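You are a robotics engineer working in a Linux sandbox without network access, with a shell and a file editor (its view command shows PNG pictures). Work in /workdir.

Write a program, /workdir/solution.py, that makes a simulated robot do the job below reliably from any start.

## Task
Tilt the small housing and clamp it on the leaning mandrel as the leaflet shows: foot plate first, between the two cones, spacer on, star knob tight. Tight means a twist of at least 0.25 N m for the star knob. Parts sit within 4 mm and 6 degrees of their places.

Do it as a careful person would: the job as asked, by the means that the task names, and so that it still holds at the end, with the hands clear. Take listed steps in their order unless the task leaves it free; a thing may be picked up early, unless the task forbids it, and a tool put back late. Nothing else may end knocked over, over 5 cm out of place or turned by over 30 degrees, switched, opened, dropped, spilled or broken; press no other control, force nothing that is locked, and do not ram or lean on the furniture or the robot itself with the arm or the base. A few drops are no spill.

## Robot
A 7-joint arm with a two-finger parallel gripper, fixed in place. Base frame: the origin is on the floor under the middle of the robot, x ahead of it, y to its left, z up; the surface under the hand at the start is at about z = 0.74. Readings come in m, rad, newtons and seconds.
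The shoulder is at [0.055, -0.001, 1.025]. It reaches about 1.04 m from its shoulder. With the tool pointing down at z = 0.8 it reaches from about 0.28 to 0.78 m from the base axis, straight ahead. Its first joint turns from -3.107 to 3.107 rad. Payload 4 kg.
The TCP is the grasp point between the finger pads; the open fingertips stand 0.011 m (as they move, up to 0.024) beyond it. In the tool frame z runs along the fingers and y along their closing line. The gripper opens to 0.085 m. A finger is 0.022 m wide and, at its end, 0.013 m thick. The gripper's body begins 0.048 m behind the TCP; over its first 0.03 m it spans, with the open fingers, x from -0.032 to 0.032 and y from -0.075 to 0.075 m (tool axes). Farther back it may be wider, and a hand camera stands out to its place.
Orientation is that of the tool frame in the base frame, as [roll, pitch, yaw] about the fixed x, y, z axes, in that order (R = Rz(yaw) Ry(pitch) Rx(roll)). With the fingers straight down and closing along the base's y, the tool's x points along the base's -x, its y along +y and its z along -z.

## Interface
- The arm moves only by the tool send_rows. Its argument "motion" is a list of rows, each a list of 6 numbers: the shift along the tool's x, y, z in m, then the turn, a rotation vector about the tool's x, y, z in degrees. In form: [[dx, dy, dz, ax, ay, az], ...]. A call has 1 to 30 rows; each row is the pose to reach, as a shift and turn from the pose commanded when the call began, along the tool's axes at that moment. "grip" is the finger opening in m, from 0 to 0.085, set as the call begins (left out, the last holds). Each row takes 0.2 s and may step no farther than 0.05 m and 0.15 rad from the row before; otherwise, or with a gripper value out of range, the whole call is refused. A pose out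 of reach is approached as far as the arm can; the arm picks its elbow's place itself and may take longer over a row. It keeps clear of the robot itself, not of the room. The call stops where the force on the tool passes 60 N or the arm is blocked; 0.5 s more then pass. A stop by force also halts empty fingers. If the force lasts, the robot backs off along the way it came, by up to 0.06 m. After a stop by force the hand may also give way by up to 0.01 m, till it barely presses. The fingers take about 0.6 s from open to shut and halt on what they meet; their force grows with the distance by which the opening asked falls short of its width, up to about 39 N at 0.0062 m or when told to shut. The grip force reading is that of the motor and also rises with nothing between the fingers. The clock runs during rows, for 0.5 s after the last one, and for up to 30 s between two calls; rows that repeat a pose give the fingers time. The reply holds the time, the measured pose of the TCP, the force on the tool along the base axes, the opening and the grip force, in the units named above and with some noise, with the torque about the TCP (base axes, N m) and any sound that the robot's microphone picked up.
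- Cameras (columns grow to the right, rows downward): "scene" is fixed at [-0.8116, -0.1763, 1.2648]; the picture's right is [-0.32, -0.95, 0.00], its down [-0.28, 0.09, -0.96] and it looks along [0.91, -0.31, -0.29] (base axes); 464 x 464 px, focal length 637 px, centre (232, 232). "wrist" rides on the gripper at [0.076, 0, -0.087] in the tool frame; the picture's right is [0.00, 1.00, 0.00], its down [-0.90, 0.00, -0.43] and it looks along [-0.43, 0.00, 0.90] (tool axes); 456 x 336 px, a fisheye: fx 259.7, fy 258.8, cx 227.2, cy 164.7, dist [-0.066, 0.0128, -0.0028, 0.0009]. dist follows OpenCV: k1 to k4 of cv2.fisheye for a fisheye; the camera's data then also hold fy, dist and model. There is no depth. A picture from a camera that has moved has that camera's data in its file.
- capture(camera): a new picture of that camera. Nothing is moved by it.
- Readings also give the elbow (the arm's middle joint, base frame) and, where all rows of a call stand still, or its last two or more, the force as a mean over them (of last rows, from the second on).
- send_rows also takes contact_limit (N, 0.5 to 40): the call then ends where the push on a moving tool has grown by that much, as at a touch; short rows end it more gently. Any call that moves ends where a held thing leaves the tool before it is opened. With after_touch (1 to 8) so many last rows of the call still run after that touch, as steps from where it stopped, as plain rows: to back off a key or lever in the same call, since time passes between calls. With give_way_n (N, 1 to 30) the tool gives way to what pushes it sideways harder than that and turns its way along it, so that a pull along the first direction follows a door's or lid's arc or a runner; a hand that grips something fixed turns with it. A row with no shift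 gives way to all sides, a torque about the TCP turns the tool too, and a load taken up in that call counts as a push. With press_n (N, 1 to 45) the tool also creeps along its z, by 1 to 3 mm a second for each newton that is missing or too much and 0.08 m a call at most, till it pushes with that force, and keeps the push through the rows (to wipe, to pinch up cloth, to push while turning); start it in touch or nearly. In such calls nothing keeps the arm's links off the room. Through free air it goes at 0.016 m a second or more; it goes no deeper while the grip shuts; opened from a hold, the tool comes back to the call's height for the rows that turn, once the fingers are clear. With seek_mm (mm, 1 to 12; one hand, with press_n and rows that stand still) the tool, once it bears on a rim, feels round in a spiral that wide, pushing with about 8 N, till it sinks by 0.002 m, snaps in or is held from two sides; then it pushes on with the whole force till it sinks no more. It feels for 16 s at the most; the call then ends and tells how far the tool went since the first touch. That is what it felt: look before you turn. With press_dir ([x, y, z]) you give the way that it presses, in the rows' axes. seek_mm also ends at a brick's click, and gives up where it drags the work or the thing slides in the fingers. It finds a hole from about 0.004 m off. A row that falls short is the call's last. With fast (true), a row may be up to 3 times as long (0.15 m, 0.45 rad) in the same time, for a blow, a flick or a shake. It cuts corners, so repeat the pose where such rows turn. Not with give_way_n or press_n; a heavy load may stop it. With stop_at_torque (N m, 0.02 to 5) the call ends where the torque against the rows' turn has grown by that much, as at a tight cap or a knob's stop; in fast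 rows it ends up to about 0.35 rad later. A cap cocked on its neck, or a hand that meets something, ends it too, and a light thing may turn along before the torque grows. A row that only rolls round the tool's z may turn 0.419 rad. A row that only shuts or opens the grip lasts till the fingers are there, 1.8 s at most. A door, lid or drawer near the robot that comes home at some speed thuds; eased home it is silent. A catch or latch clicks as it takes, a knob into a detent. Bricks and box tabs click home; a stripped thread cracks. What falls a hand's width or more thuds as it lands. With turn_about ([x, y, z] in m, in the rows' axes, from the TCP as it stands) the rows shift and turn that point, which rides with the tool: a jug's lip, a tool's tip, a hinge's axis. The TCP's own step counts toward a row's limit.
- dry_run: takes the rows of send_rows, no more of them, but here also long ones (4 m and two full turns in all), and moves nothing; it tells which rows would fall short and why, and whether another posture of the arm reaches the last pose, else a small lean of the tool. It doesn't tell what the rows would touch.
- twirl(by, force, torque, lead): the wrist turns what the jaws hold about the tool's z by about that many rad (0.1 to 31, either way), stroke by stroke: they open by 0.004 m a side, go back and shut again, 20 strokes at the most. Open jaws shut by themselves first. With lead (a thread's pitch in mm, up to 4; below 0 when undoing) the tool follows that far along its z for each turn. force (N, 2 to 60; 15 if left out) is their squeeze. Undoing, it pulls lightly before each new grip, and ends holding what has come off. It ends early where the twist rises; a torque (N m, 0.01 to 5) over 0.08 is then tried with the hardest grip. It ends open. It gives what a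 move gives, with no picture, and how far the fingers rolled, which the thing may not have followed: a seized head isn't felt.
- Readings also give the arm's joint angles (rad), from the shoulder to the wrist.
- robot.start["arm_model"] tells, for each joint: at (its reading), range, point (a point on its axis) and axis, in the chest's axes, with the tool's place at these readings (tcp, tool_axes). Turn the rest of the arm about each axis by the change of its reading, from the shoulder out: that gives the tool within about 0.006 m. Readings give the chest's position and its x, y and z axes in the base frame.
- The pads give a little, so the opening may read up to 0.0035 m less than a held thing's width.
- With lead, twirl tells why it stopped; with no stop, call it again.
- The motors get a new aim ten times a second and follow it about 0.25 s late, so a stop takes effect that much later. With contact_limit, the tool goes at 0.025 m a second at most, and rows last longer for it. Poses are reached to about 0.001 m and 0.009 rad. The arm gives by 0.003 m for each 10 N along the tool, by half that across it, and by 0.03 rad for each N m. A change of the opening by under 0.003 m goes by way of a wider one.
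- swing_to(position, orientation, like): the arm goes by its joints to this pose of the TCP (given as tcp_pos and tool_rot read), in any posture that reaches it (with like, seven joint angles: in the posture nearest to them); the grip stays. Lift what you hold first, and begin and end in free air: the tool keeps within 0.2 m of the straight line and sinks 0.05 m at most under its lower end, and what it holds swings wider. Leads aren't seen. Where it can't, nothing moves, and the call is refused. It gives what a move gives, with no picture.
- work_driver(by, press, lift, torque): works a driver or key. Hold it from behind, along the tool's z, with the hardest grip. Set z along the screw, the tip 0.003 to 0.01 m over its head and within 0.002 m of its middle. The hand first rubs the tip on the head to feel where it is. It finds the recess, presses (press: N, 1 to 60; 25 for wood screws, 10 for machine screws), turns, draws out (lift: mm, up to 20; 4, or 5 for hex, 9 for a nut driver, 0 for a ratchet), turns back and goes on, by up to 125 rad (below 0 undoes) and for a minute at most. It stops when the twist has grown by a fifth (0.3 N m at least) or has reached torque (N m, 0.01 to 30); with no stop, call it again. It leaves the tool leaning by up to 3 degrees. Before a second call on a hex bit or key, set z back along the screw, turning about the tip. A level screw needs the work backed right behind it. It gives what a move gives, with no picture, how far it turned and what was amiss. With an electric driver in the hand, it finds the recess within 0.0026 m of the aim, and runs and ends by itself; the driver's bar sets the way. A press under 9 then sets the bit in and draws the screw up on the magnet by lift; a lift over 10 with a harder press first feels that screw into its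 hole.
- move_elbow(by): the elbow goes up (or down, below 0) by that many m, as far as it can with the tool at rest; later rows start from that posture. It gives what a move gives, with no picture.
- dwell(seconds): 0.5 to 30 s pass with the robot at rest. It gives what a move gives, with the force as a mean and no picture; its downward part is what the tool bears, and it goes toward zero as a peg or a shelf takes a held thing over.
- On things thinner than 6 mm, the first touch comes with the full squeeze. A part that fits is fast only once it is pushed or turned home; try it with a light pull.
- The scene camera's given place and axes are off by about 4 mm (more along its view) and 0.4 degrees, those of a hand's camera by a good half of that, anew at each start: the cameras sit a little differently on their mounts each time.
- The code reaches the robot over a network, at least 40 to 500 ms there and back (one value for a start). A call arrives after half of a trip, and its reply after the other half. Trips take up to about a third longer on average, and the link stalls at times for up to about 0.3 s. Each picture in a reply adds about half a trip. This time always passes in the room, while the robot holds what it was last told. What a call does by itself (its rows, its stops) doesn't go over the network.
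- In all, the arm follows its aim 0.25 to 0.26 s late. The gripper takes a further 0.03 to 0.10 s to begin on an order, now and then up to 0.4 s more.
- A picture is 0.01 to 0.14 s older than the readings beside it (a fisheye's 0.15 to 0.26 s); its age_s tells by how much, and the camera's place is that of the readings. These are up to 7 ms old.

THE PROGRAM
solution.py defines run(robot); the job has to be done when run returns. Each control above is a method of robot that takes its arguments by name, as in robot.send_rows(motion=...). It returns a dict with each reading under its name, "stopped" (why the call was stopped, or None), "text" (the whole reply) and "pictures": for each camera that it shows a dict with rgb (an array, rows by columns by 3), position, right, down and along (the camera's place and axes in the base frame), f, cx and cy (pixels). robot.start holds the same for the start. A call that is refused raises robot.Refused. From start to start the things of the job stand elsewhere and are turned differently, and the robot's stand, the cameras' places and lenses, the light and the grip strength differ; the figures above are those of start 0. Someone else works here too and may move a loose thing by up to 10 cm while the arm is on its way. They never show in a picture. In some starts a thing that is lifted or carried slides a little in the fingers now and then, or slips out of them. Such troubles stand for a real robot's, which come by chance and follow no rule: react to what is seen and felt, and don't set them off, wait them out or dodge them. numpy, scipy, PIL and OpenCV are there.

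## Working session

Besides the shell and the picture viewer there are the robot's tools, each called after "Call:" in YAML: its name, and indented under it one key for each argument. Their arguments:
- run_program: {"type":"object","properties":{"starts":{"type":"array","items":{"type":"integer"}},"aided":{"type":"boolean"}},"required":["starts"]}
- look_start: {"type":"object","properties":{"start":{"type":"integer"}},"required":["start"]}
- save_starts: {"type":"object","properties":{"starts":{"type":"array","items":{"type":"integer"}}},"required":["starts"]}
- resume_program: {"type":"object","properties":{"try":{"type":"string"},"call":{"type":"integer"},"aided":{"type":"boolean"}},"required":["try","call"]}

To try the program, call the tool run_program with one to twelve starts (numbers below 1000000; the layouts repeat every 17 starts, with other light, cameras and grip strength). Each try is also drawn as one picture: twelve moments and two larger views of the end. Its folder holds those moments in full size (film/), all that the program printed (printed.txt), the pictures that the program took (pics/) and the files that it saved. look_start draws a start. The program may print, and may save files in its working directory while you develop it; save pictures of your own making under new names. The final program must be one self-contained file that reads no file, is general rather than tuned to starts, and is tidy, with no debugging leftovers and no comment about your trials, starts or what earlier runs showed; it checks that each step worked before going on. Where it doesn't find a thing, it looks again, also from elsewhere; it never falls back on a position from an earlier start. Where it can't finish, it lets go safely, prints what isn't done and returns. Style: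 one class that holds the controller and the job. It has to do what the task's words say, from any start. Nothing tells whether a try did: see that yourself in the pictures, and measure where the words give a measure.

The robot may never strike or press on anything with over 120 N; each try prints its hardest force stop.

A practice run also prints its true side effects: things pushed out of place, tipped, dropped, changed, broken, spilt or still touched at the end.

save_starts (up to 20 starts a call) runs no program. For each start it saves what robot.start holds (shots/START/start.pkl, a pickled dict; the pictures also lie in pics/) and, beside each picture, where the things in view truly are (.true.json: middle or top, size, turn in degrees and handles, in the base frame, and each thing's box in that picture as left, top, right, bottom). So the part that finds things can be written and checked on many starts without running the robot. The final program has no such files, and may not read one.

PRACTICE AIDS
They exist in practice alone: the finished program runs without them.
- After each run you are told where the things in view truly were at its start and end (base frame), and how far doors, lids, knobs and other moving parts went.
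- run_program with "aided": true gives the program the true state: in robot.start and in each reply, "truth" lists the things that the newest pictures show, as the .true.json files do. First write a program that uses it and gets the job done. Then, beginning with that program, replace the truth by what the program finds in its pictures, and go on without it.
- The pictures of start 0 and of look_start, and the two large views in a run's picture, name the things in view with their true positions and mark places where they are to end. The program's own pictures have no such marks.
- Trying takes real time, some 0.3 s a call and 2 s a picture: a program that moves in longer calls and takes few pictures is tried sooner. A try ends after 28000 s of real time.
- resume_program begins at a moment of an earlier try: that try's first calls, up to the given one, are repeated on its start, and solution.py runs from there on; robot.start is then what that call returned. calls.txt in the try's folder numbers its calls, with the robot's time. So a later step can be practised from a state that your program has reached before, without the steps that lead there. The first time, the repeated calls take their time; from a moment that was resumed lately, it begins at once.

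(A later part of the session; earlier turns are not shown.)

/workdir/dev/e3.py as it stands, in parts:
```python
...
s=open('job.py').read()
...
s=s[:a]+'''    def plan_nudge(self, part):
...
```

Call:
run_program:
  starts: [700001,700002,700003,700004,700005,700006,700007,700008,700009,700010,700011,700012]

```text
start 700001: the program ran to its end; ended at 832 s after 281 calls; force stops 0; side effects: none; picture: runs/030_start700001/film.png
truly, at the start (base frame, m): orange cone middle [0.475, 0.261, 0.776], turned -50.0 degrees; small housing middle [0.246, 0.398, 0.795], turned 12.0 degrees; white cone middle [0.527, 0.198, 0.766], turned -50.0 degrees; brass spacer middle [0.564, 0.147, 0.757], turned -21.0 degrees; star knob middle [0.585, 0.385, 0.754], turned -49.0 degrees
truly, at the end (base frame, m): orange cone middle [0.373, 0.489, 0.862], turned 39.0 degrees; small housing middle [0.381, 0.461, 0.886], turned 15.0 degrees; white cone middle [0.391, 0.424, 0.918], turned 52.0 degrees; brass spacer middle [0.395, 0.405, 0.935], turned 131.0 degrees; star knob middle [0.4, 0.39, 0.949], turned 82.0 degrees; leaflet middle [0.662, 0.544, 0.873], turned -41.0 degrees; peg board middle [0.537, 0.188, 0.757], turned -51.0 degrees
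Trouble: the housing slipped out of the fingers.
Trouble: the star knob slipped out of the fingers.
Done: the housing is clamped on the mandrel and the star knob is tight.

start 700002: the program ran to its end; ended at 537 s after 187 calls; force stops 0; side effects: none; picture: runs/030_start700002/film.png
truly, at the start (base frame, m): orange cone middle [0.424, -0.168, 0.776], turned -82.0 degrees; small housing middle [0.529, 0.397, 0.795], turned -150.0 degrees; white cone middle [0.436, -0.249, 0.766], turned -82.0 degrees; brass spacer middle [0.46, -0.316, 0.757], turned 16.0 degrees; star knob middle [0.669, -0.226, 0.754], turned 6.0 degrees
truly, at the end (base frame, m): small housing middle [0.495, 0.106, 0.886], turned 151.0 degrees; white cone middle [0.476, 0.073, 0.918], turned -2.0 degrees; brass spacer middle [0.466, 0.057, 0.935], turned -177.0 degrees; star knob middle [0.458, 0.043, 0.949], turned 154.0 degrees; leaflet middle [0.733, 0.08, 0.873], turned -98.0 degrees; peg board middle [0.435, -0.253, 0.757], turned -82.0 degrees
Done: the housing is clamped on the mandrel and the star knob is tight.

start 700003: the program ran to its end; ended at 539 s after 219 calls; force stops 0; side effects: none; picture: runs/030_start700003/film.png
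truly, at the start (base frame, m): orange cone middle [0.559, -0.121, 0.776], turned -107.0 degrees; small housing middle [0.524, 0.11, 0.795], turned -130.0 degrees; white cone middle [0.535, -0.2, 0.766], turned -107.0 degrees; brass spacer middle [0.51, -0.284, 0.757], turned -107.0 degrees; star knob middle [0.705, -0.289, 0.754], turned -73.0 degrees; peg board middle [0.534, -0.203, 0.757], turned -107.0 degrees
truly, at the end (base frame, m): orange cone middle [0.66, 0.082, 0.862], turned -68.0 degrees; small housing middle [0.645, 0.056, 0.886], turned 148.0 degrees; white cone middle [0.626, 0.023, 0.918], turned -34.0 degrees; brass spacer middle [0.616, 0.007, 0.934], turned -21.0 degrees; star knob middle [0.608, -0.007, 0.949], turned -32.0 degrees; leaflet middle [0.915, -0.075, 0.873], turned -105.0 degrees; peg board middle [0.533, -0.202, 0.757], turned -107.0 degrees
Done: the housing is clamped on the mandrel and the star knob is tight.

start 700004: the program ran to its end; ended at 722 s after 244 calls; force stops 0; side effects: none; picture: runs/030_start700004/film.png
truly, at the start (base frame, m): orange cone middle [0.37, 0.33, 0.776], turned -56.0 degrees; small housing middle [0.284, 0.397, 0.795], turned -42.0 degrees; white cone middle [0.417, 0.262, 0.766], turned -56.0 degrees; brass spacer middle [0.466, 0.19, 0.757], turned -56.0 degrees; star knob middle [0.555, 0.309, 0.754], turned -23.0 degrees; peg board middle [0.418, 0.26, 0.757], turned -56.0 degrees
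truly, at the end (base frame, m): orange cone middle [0.302, 0.489, 0.862], turned 57.0 degrees; small housing middle [0.31, 0.461, 0.886], turned -74.0 degrees; white cone middle [0.32, 0.424, 0.918], turned 19.0 degrees; brass spacer middle [0.325, 0.405, 0.935], turned 27.0 degrees; star knob middle [0.329, 0.39, 0.949], turned 7.0 degrees; peg board middle [0.418, 0.259, 0.757], turned -55.0 degrees; leaflet middle [0.594, 0.603, 0.873], turned -25.0 degrees
Trouble: the housing slipped out of the fingers.
Done: the housing is clamped on the mandrel and the star knob is tight.

start 700005: the program ran to its end; ended at 520 s after 204 calls; force stops 0; side effects: none; picture: runs/030_start700005/film.png
truly, at the start (base frame, m): orange cone middle [0.344, 0.343, 0.776], turned -48.0 degrees; small housing middle [0.257, 0.524, 0.795], turned 29.0 degrees; white cone middle [0.399, 0.282, 0.766], turned -48.0 degrees; brass spacer middle [0.458, 0.216, 0.757], turned -48.0 degrees; star knob middle [0.571, 0.41, 0.754], turned -50.0 degrees
truly, at the end (base frame, m): orange cone middle [0.373, 0.56, 0.862], turned -23.0 degrees; small housing middle [0.381, 0.531, 0.886], turned -76.0 degrees; white cone middle [0.391, 0.494, 0.918], turned 24.0 degrees; brass spacer middle [0.395, 0.476, 0.934], turned 24.0 degrees; star knob middle [0.4, 0.46, 0.949], turned -5.0 degrees; peg board middle [0.401, 0.279, 0.757], turned -48.0 degrees
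Done: the housing is clamped on the mandrel and the star knob is tight.

start 700006: the program ran to its end; ended at 550 s after 218 calls; force stops 0; side effects: none; picture: runs/030_start700006/film.png
truly, at the start (base frame, m): orange cone middle [0.552, 0.293, 0.776], turned -52.0 degrees; small housing middle [0.194, 0.53, 0.795], turned -51.0 degrees; white cone middle [0.603, 0.228, 0.766], turned -52.0 degrees; brass spacer middle [0.658, 0.159, 0.757], turned -52.0 degrees; star knob middle [0.649, 0.373, 0.754], turned -48.0 degrees
truly, at the end (base frame, m): orange cone middle [0.408, 0.524, 0.862], turned 58.0 degrees; small housing middle [0.416, 0.496, 0.886], turned -76.0 degrees; white cone middle [0.426, 0.459, 0.918], turned 30.0 degrees; brass spacer middle [0.431, 0.441, 0.934], turned 30.0 degrees; star knob middle [0.435, 0.425, 0.949], turned -15.0 degrees; leaflet middle [0.688, 0.644, 0.873], turned -34.0 degrees
Done: the housing is clamped on the mandrel and the star knob is tight.

start 700007: the program ran to its end; ended at 724 s after 303 calls; force stops 0; side effects: none; picture: runs/030_start700007/film.png
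truly, at the start (base frame, m): orange cone middle [0.435, 0.202, 0.776], turned -46.0 degrees; small housing middle [0.212, 0.41, 0.795], turned -95.0 degrees; white cone middle [0.492, 0.143, 0.766], turned -46.0 degrees; brass spacer middle [0.553, 0.08, 0.757], turned -46.0 degrees; star knob middle [0.648, 0.377, 0.754], turned -33.0 degrees; peg board middle [0.494, 0.141, 0.757], turned -46.0 degrees
truly, at the end (base frame, m): orange cone middle [0.338, 0.454, 0.862], turned 39.0 degrees; small housing middle [0.345, 0.425, 0.886], turned -168.0 degrees; white cone middle [0.355, 0.389, 0.918], turned 34.0 degrees; brass spacer middle [0.36, 0.37, 0.934], turned 161.0 degrees; star knob middle [0.364, 0.354, 0.949], turned 7.0 degrees; peg board middle [0.495, 0.141, 0.757], turned -47.0 degrees
Trouble: the orange cone slipped out of the fingers.
Trouble: the housing slipped out of the fingers.
Trouble: the spacer slipped out of the fingers.
Trouble: the spacer slipped out of the fingers.
Done: the housing is clamped on the mandrel and the star knob is tight.

start 700008: the program ran to its end; ended at 539 s after 200 calls; force stops 0; side effects: none; picture: runs/030_start700008/film.png
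truly, at the start (base frame, m): orange cone middle [0.544, 0.184, 0.776], turned -38.0 degrees; small housing middle [0.257, 0.528, 0.795], turned 138.0 degrees; white cone middle [0.609, 0.134, 0.766], turned -38.0 degrees; brass spacer middle [0.679, 0.08, 0.757], turned -38.0 degrees; star knob middle [0.673, 0.233, 0.754], turned 61.0 degrees
truly, at the end (base frame, m): orange cone middle [0.479, 0.454, 0.862], turned 59.0 degrees; small housing middle [0.487, 0.425, 0.886], turned 106.0 degrees; white cone middle [0.497, 0.389, 0.918], turned 44.0 degrees; brass spacer middle [0.502, 0.37, 0.935], turned 52.0 degrees; star knob middle [0.506, 0.354, 0.949], turned 137.0 degrees; leaflet middle [0.726, 0.554, 0.873], turned -63.0 degrees; peg board middle [0.611, 0.132, 0.757], turned -38.0 degrees
Done: the housing is clamped on the mandrel and the star knob is tight.

start 700009: the program ran to its end; ended at 1198 s after 520 calls; force stops 0; side effects: none; picture: runs/030_start700009/film.png
truly, at the start (base frame, m): orange cone middle [0.168, -0.47, 0.776], turned 175.0 degrees; small housing middle [0.298, -0.504, 0.795], turned -84.0 degrees; white cone middle [0.086, -0.463, 0.766], turned 175.0 degrees; brass spacer middle [0.024, -0.474, 0.757], turned -38.0 degrees; star knob middle [0.111, -0.715, 0.754], turned 48.0 degrees; peg board middle [0.083, -0.463, 0.757], turned 175.0 degrees
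truly, at the end (base frame, m): small housing middle [0.356, -0.595, 0.886], turned 145.0 degrees; white cone middle [0.323, -0.576, 0.918], turned 128.0 degrees; brass spacer middle [0.307, -0.567, 0.934], turned 70.0 degrees; star knob middle [0.292, -0.558, 0.949], turned 54.0 degrees; peg board middle [0.083, -0.462, 0.757], turned 175.0 degrees
Trouble: the orange cone slipped out of the fingers.
Trouble: the orange cone slipped out of the fingers.
Trouble: the white cone slipped out of the fingers.
Trouble: the spacer slipped out of the fingers.
Done: the housing is clamped on the mandrel and the star knob is tight.

start 700010: the program ran to its end; ended at 837 s after 346 calls; force stops 0; side effects: none; picture: runs/030_start700010/film.png
truly, at the start (base frame, m): orange cone middle [0.52, 0.292, 0.776], turned -68.0 degrees; small housing middle [0.337, 0.383, 0.795], turned -149.0 degrees; white cone middle [0.55, 0.216, 0.766], turned -68.0 degrees; brass spacer middle [0.582, 0.134, 0.757], turned -68.0 degrees; star knob middle [0.638, 0.385, 0.754], turned -64.0 degrees
truly, at the end (base frame, m): orange cone middle [0.373, 0.56, 0.862], turned -29.0 degrees; small housing middle [0.381, 0.531, 0.886], turned -166.0 degrees; white cone middle [0.391, 0.494, 0.918], turned 20.0 degrees; brass spacer middle [0.395, 0.476, 0.935], turned 26.0 degrees; star knob middle [0.4, 0.46, 0.949], turned -139.0 degrees; leaflet middle [0.657, 0.662, 0.873], turned -57.0 degrees
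Trouble: the orange cone slipped out of the fingers.
Trouble: the star knob slipped out of the fingers.
Trouble: the star knob slipped out of the fingers.
Done: the housing is clamped on the mandrel and the star knob is tight.

start 700011: the program ran to its end; ended at 534 s after 181 calls; force stops 0; side effects: none; picture: runs/030_start700011/film.png
truly, at the start (base frame, m): orange cone middle [0.301, 0.25, 0.776], turned -37.0 degrees; small housing middle [0.181, 0.615, 0.795], turned 125.0 degrees; white cone middle [0.367, 0.201, 0.766], turned -37.0 degrees; brass spacer middle [0.438, 0.149, 0.757], turned -37.0 degrees; star knob middle [0.551, 0.202, 0.754], turned -133.0 degrees; peg board middle [0.369, 0.199, 0.757], turned -37.0 degrees
truly, at the end (base frame, m): orange cone middle [0.337, 0.454, 0.862], turned 39.0 degrees; small housing middle [0.345, 0.425, 0.886], turned 103.0 degrees; white cone middle [0.355, 0.389, 0.918], turned 32.0 degrees; brass spacer middle [0.36, 0.37, 0.935], turned 46.0 degrees; star knob middle [0.364, 0.354, 0.949], turned -96.0 degrees; peg board middle [0.37, 0.198, 0.757], turned -37.0 degrees
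Done: the housing is clamped on the mandrel and the star knob is tight.

start 700012: the program ran to its end; ended at 486 s after 190 calls; force stops 0; side effects: none; picture: runs/030_start700012/film.png
truly, at the start (base frame, m): orange cone middle [0.551, 0.233, 0.776], turned -60.0 degrees; small housing middle [0.371, 0.354, 0.795], turned -41.0 degrees; white cone middle [0.592, 0.162, 0.766], turned -60.0 degrees; brass spacer middle [0.637, 0.086, 0.757], turned -60.0 degrees; star knob middle [0.751, 0.23, 0.754], turned 107.0 degrees
truly, at the end (base frame, m): orange cone middle [0.444, 0.418, 0.862], turned 48.0 degrees; small housing middle [0.451, 0.39, 0.886], turned -76.0 degrees; white cone middle [0.461, 0.353, 0.918], turned 25.0 degrees; brass spacer middle [0.466, 0.335, 0.934], turned 25.0 degrees; star knob middle [0.47, 0.319, 0.949], turned 174.0 degrees; peg board middle [0.594, 0.159, 0.757], turned -60.0 degrees
Done: the housing is clamped on the mandrel and the star knob is tight.
```

```bash
cd /workdir/runs; ls 030_start700009 030_start700009/film; python3 -c "
import cv2,glob,numpy as np
ims=[]
for d in sorted(glob.glob('030_*')):
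    f=sorted(glob.glob(d+'/pics/*wrist.png'),key=lambda s:int(s.split('/')[-1].split('_')[0]))[-1]
    i=cv2.imread(f); i=cv2.resize(i,(456,336)); cv2.putText(i,d[-6:],(5,25),0,0.8,(0,0,255),2); ims.append(i)
cv2.imwrite('/workdir/dev/end030.png',np.vstack([np.hstack(ims[k:k+4]) for k in (0,4,8)]))
"; grep -c . 030_*/printed.txt; md5sum /workdir/solution.py 030_start700001/solution.py
```

```text
030_start700009:
calls.txt
film
film.png
pics
printed.txt
solution.py

030_start700009/film:
00_0s.png
01_36s.png
02_78s.png
03_123s.png
04_184s.png
05_269s.png
06_338s.png
07_480s.png
08_664s.png
09_822s.png
10_973s.png
11_1198s.png
030_start700001/printed.txt:3
030_start700002/printed.txt:1
030_start700003/printed.txt:1
030_start700004/printed.txt:2
030_start700005/printed.txt:1
030_start700006/printed.txt:1
030_start700007/printed.txt:5
030_start700008/printed.txt:1
030_start700009/printed.txt:5
030_start700010/printed.txt:4
030_start700011/printed.txt:1
030_start700012/printed.txt:1
295d5615af121986f4c017898f09234c  /workdir/solution.py
295d5615af121986f4c017898f09234c  030_start700001/solution.py
```

View /workdir/dev/end030.png

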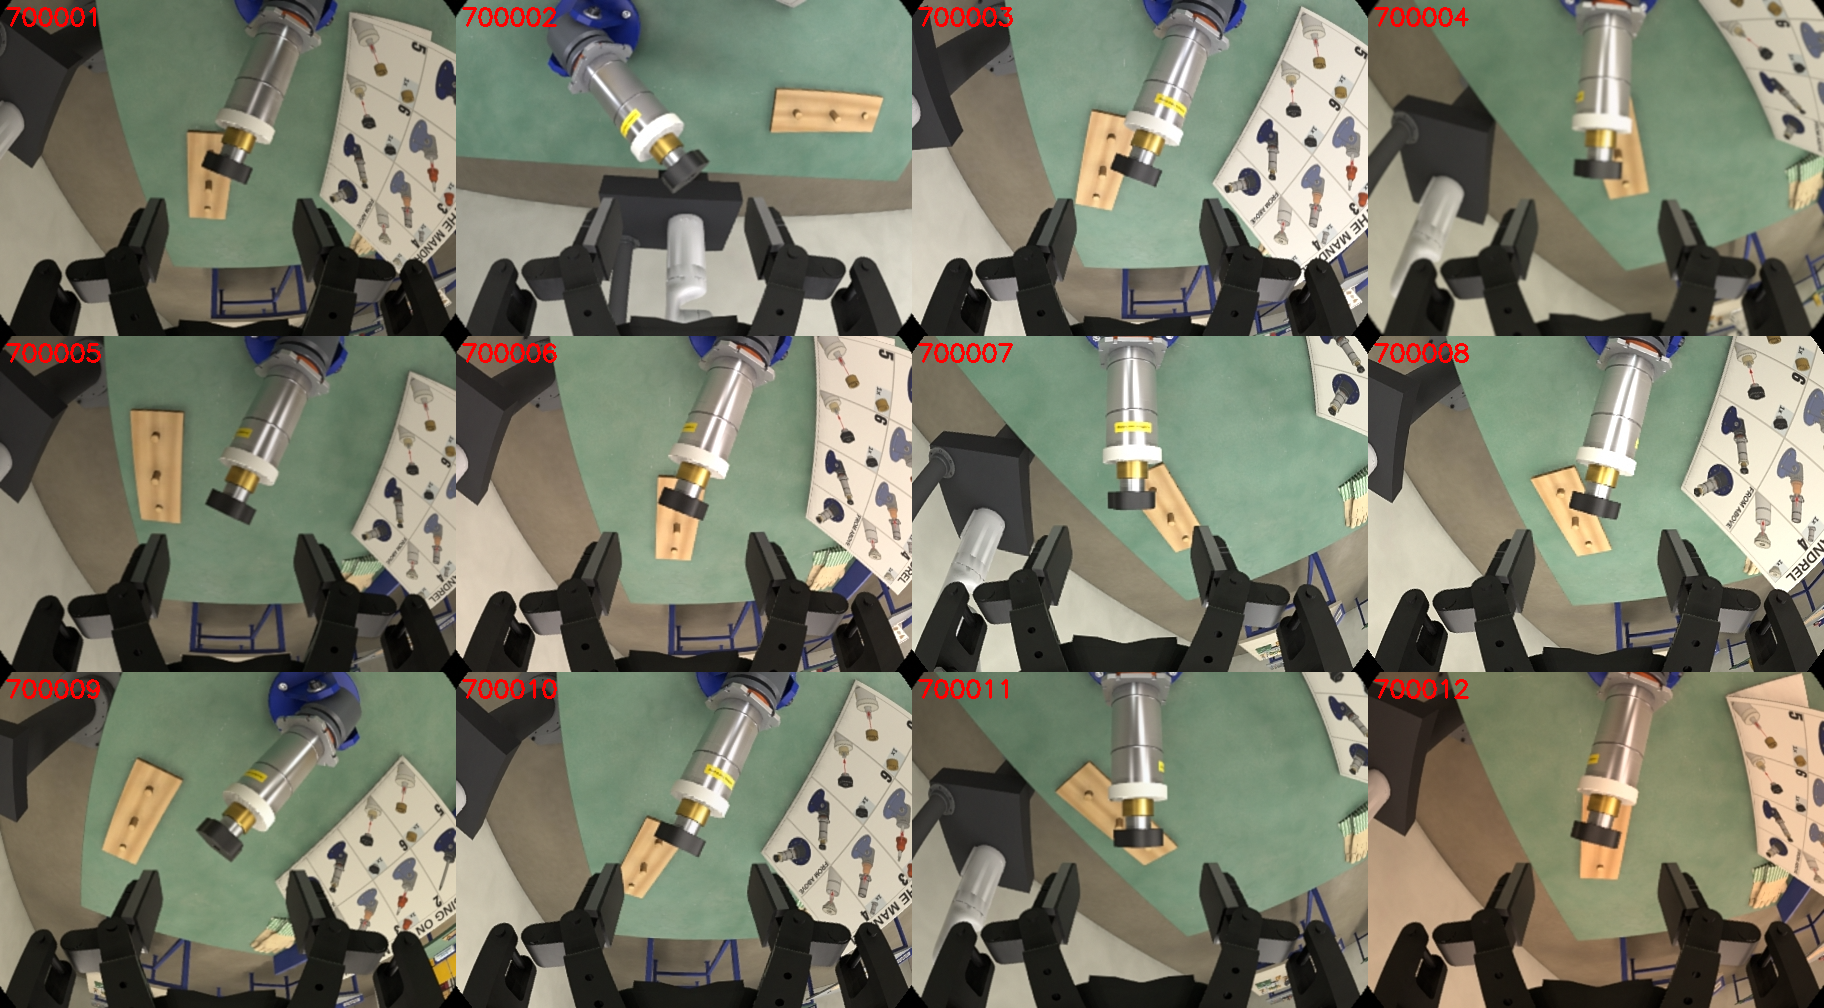

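View /workdir/runs/030_start700009/film.png

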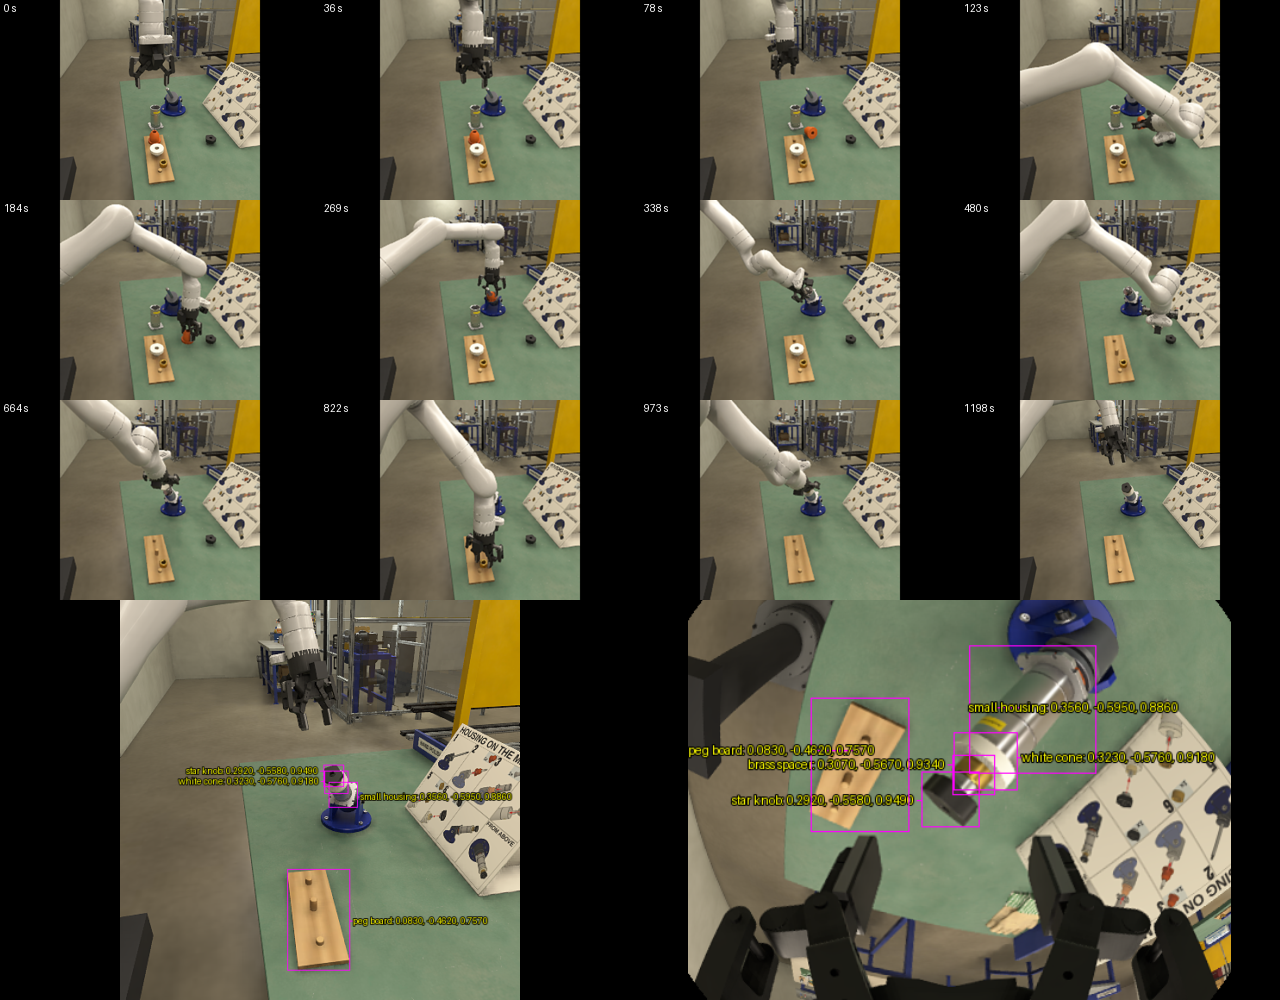

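View /workdir/runs/030_start700002/film.png

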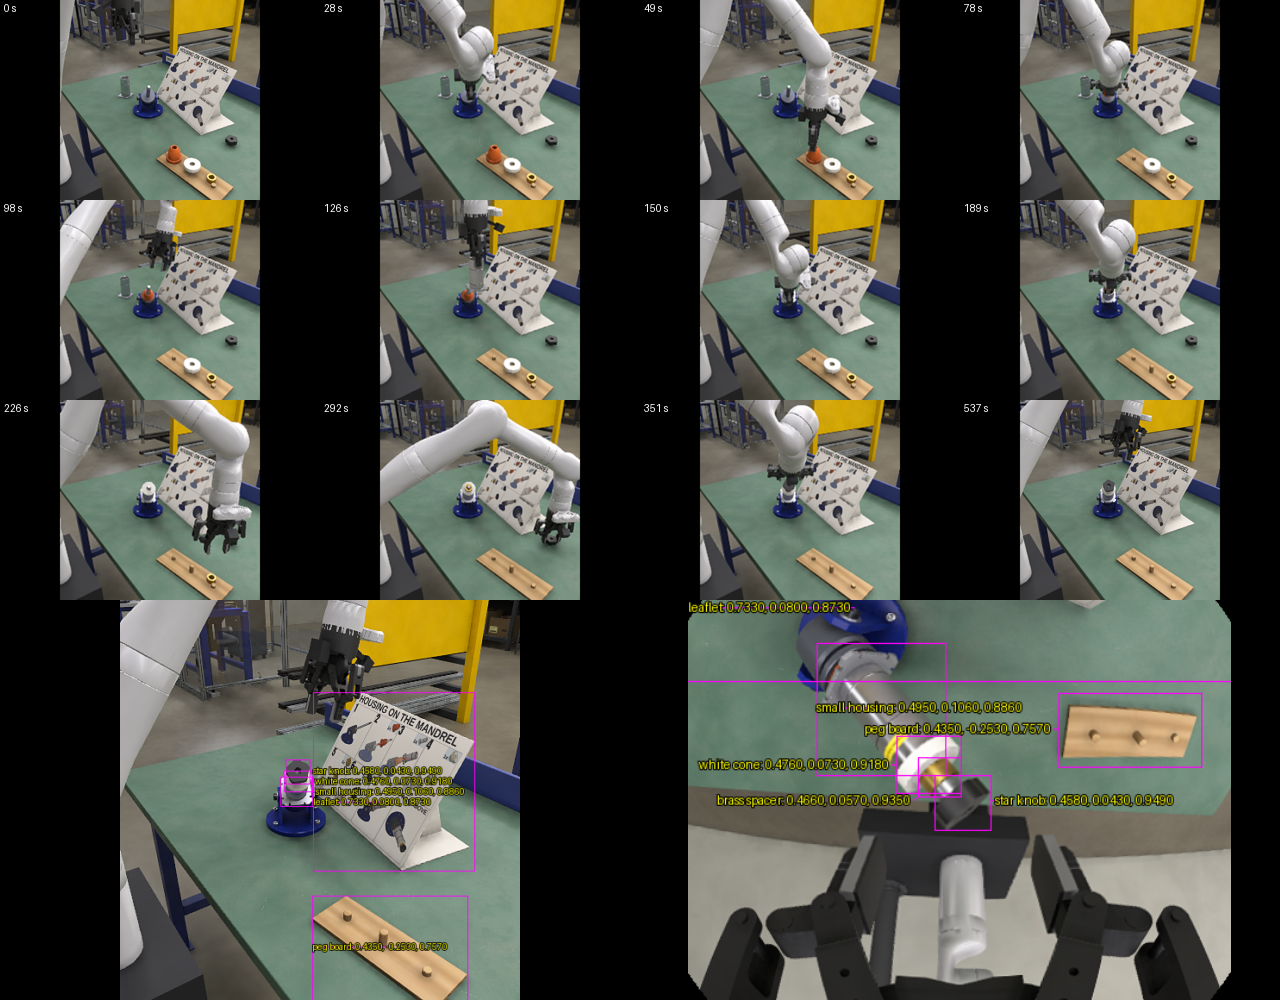

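View /workdir/runs/030_start700001/film.png

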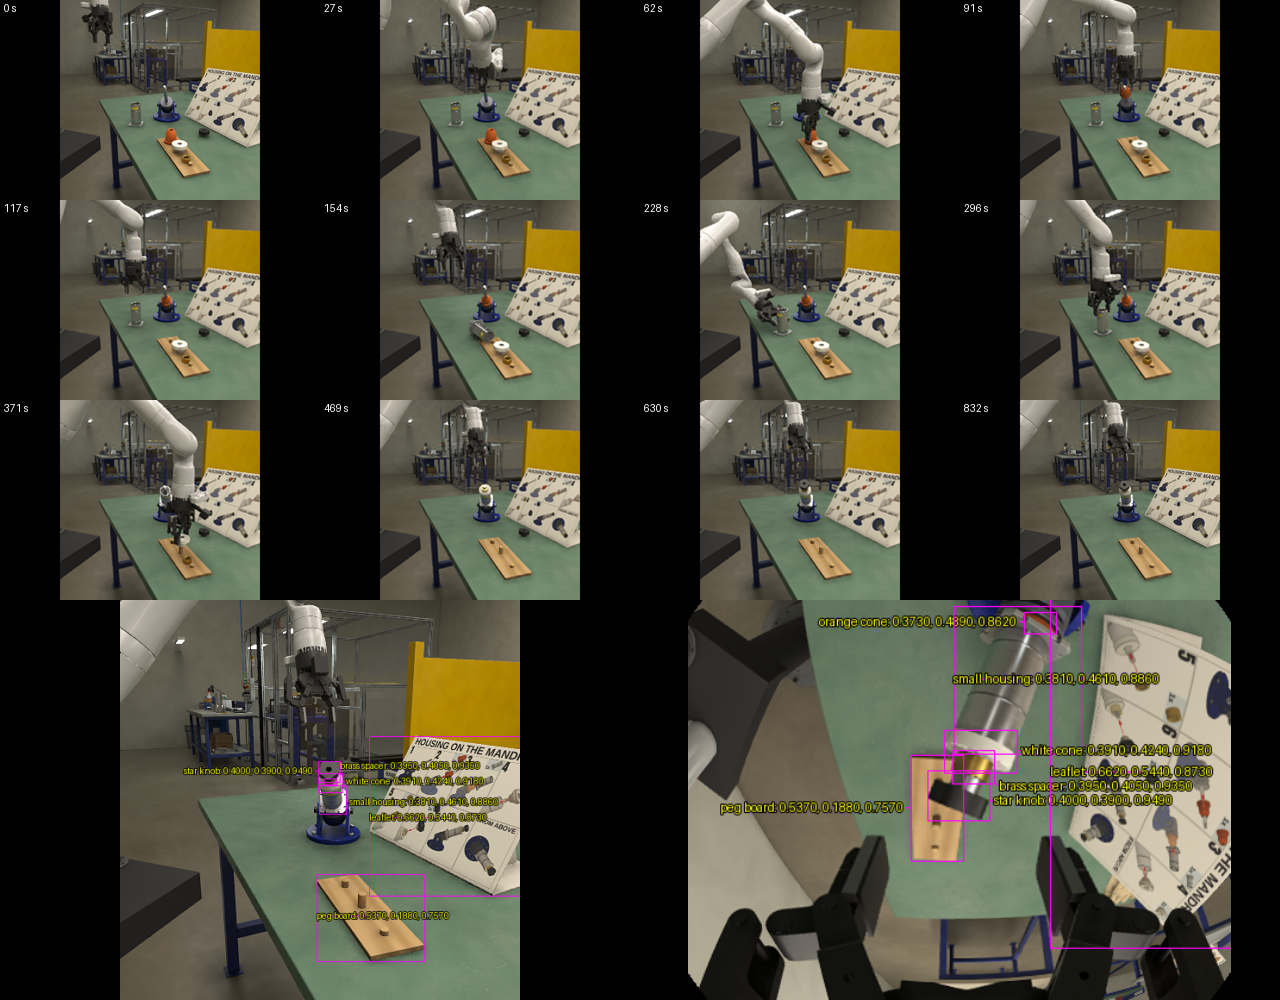

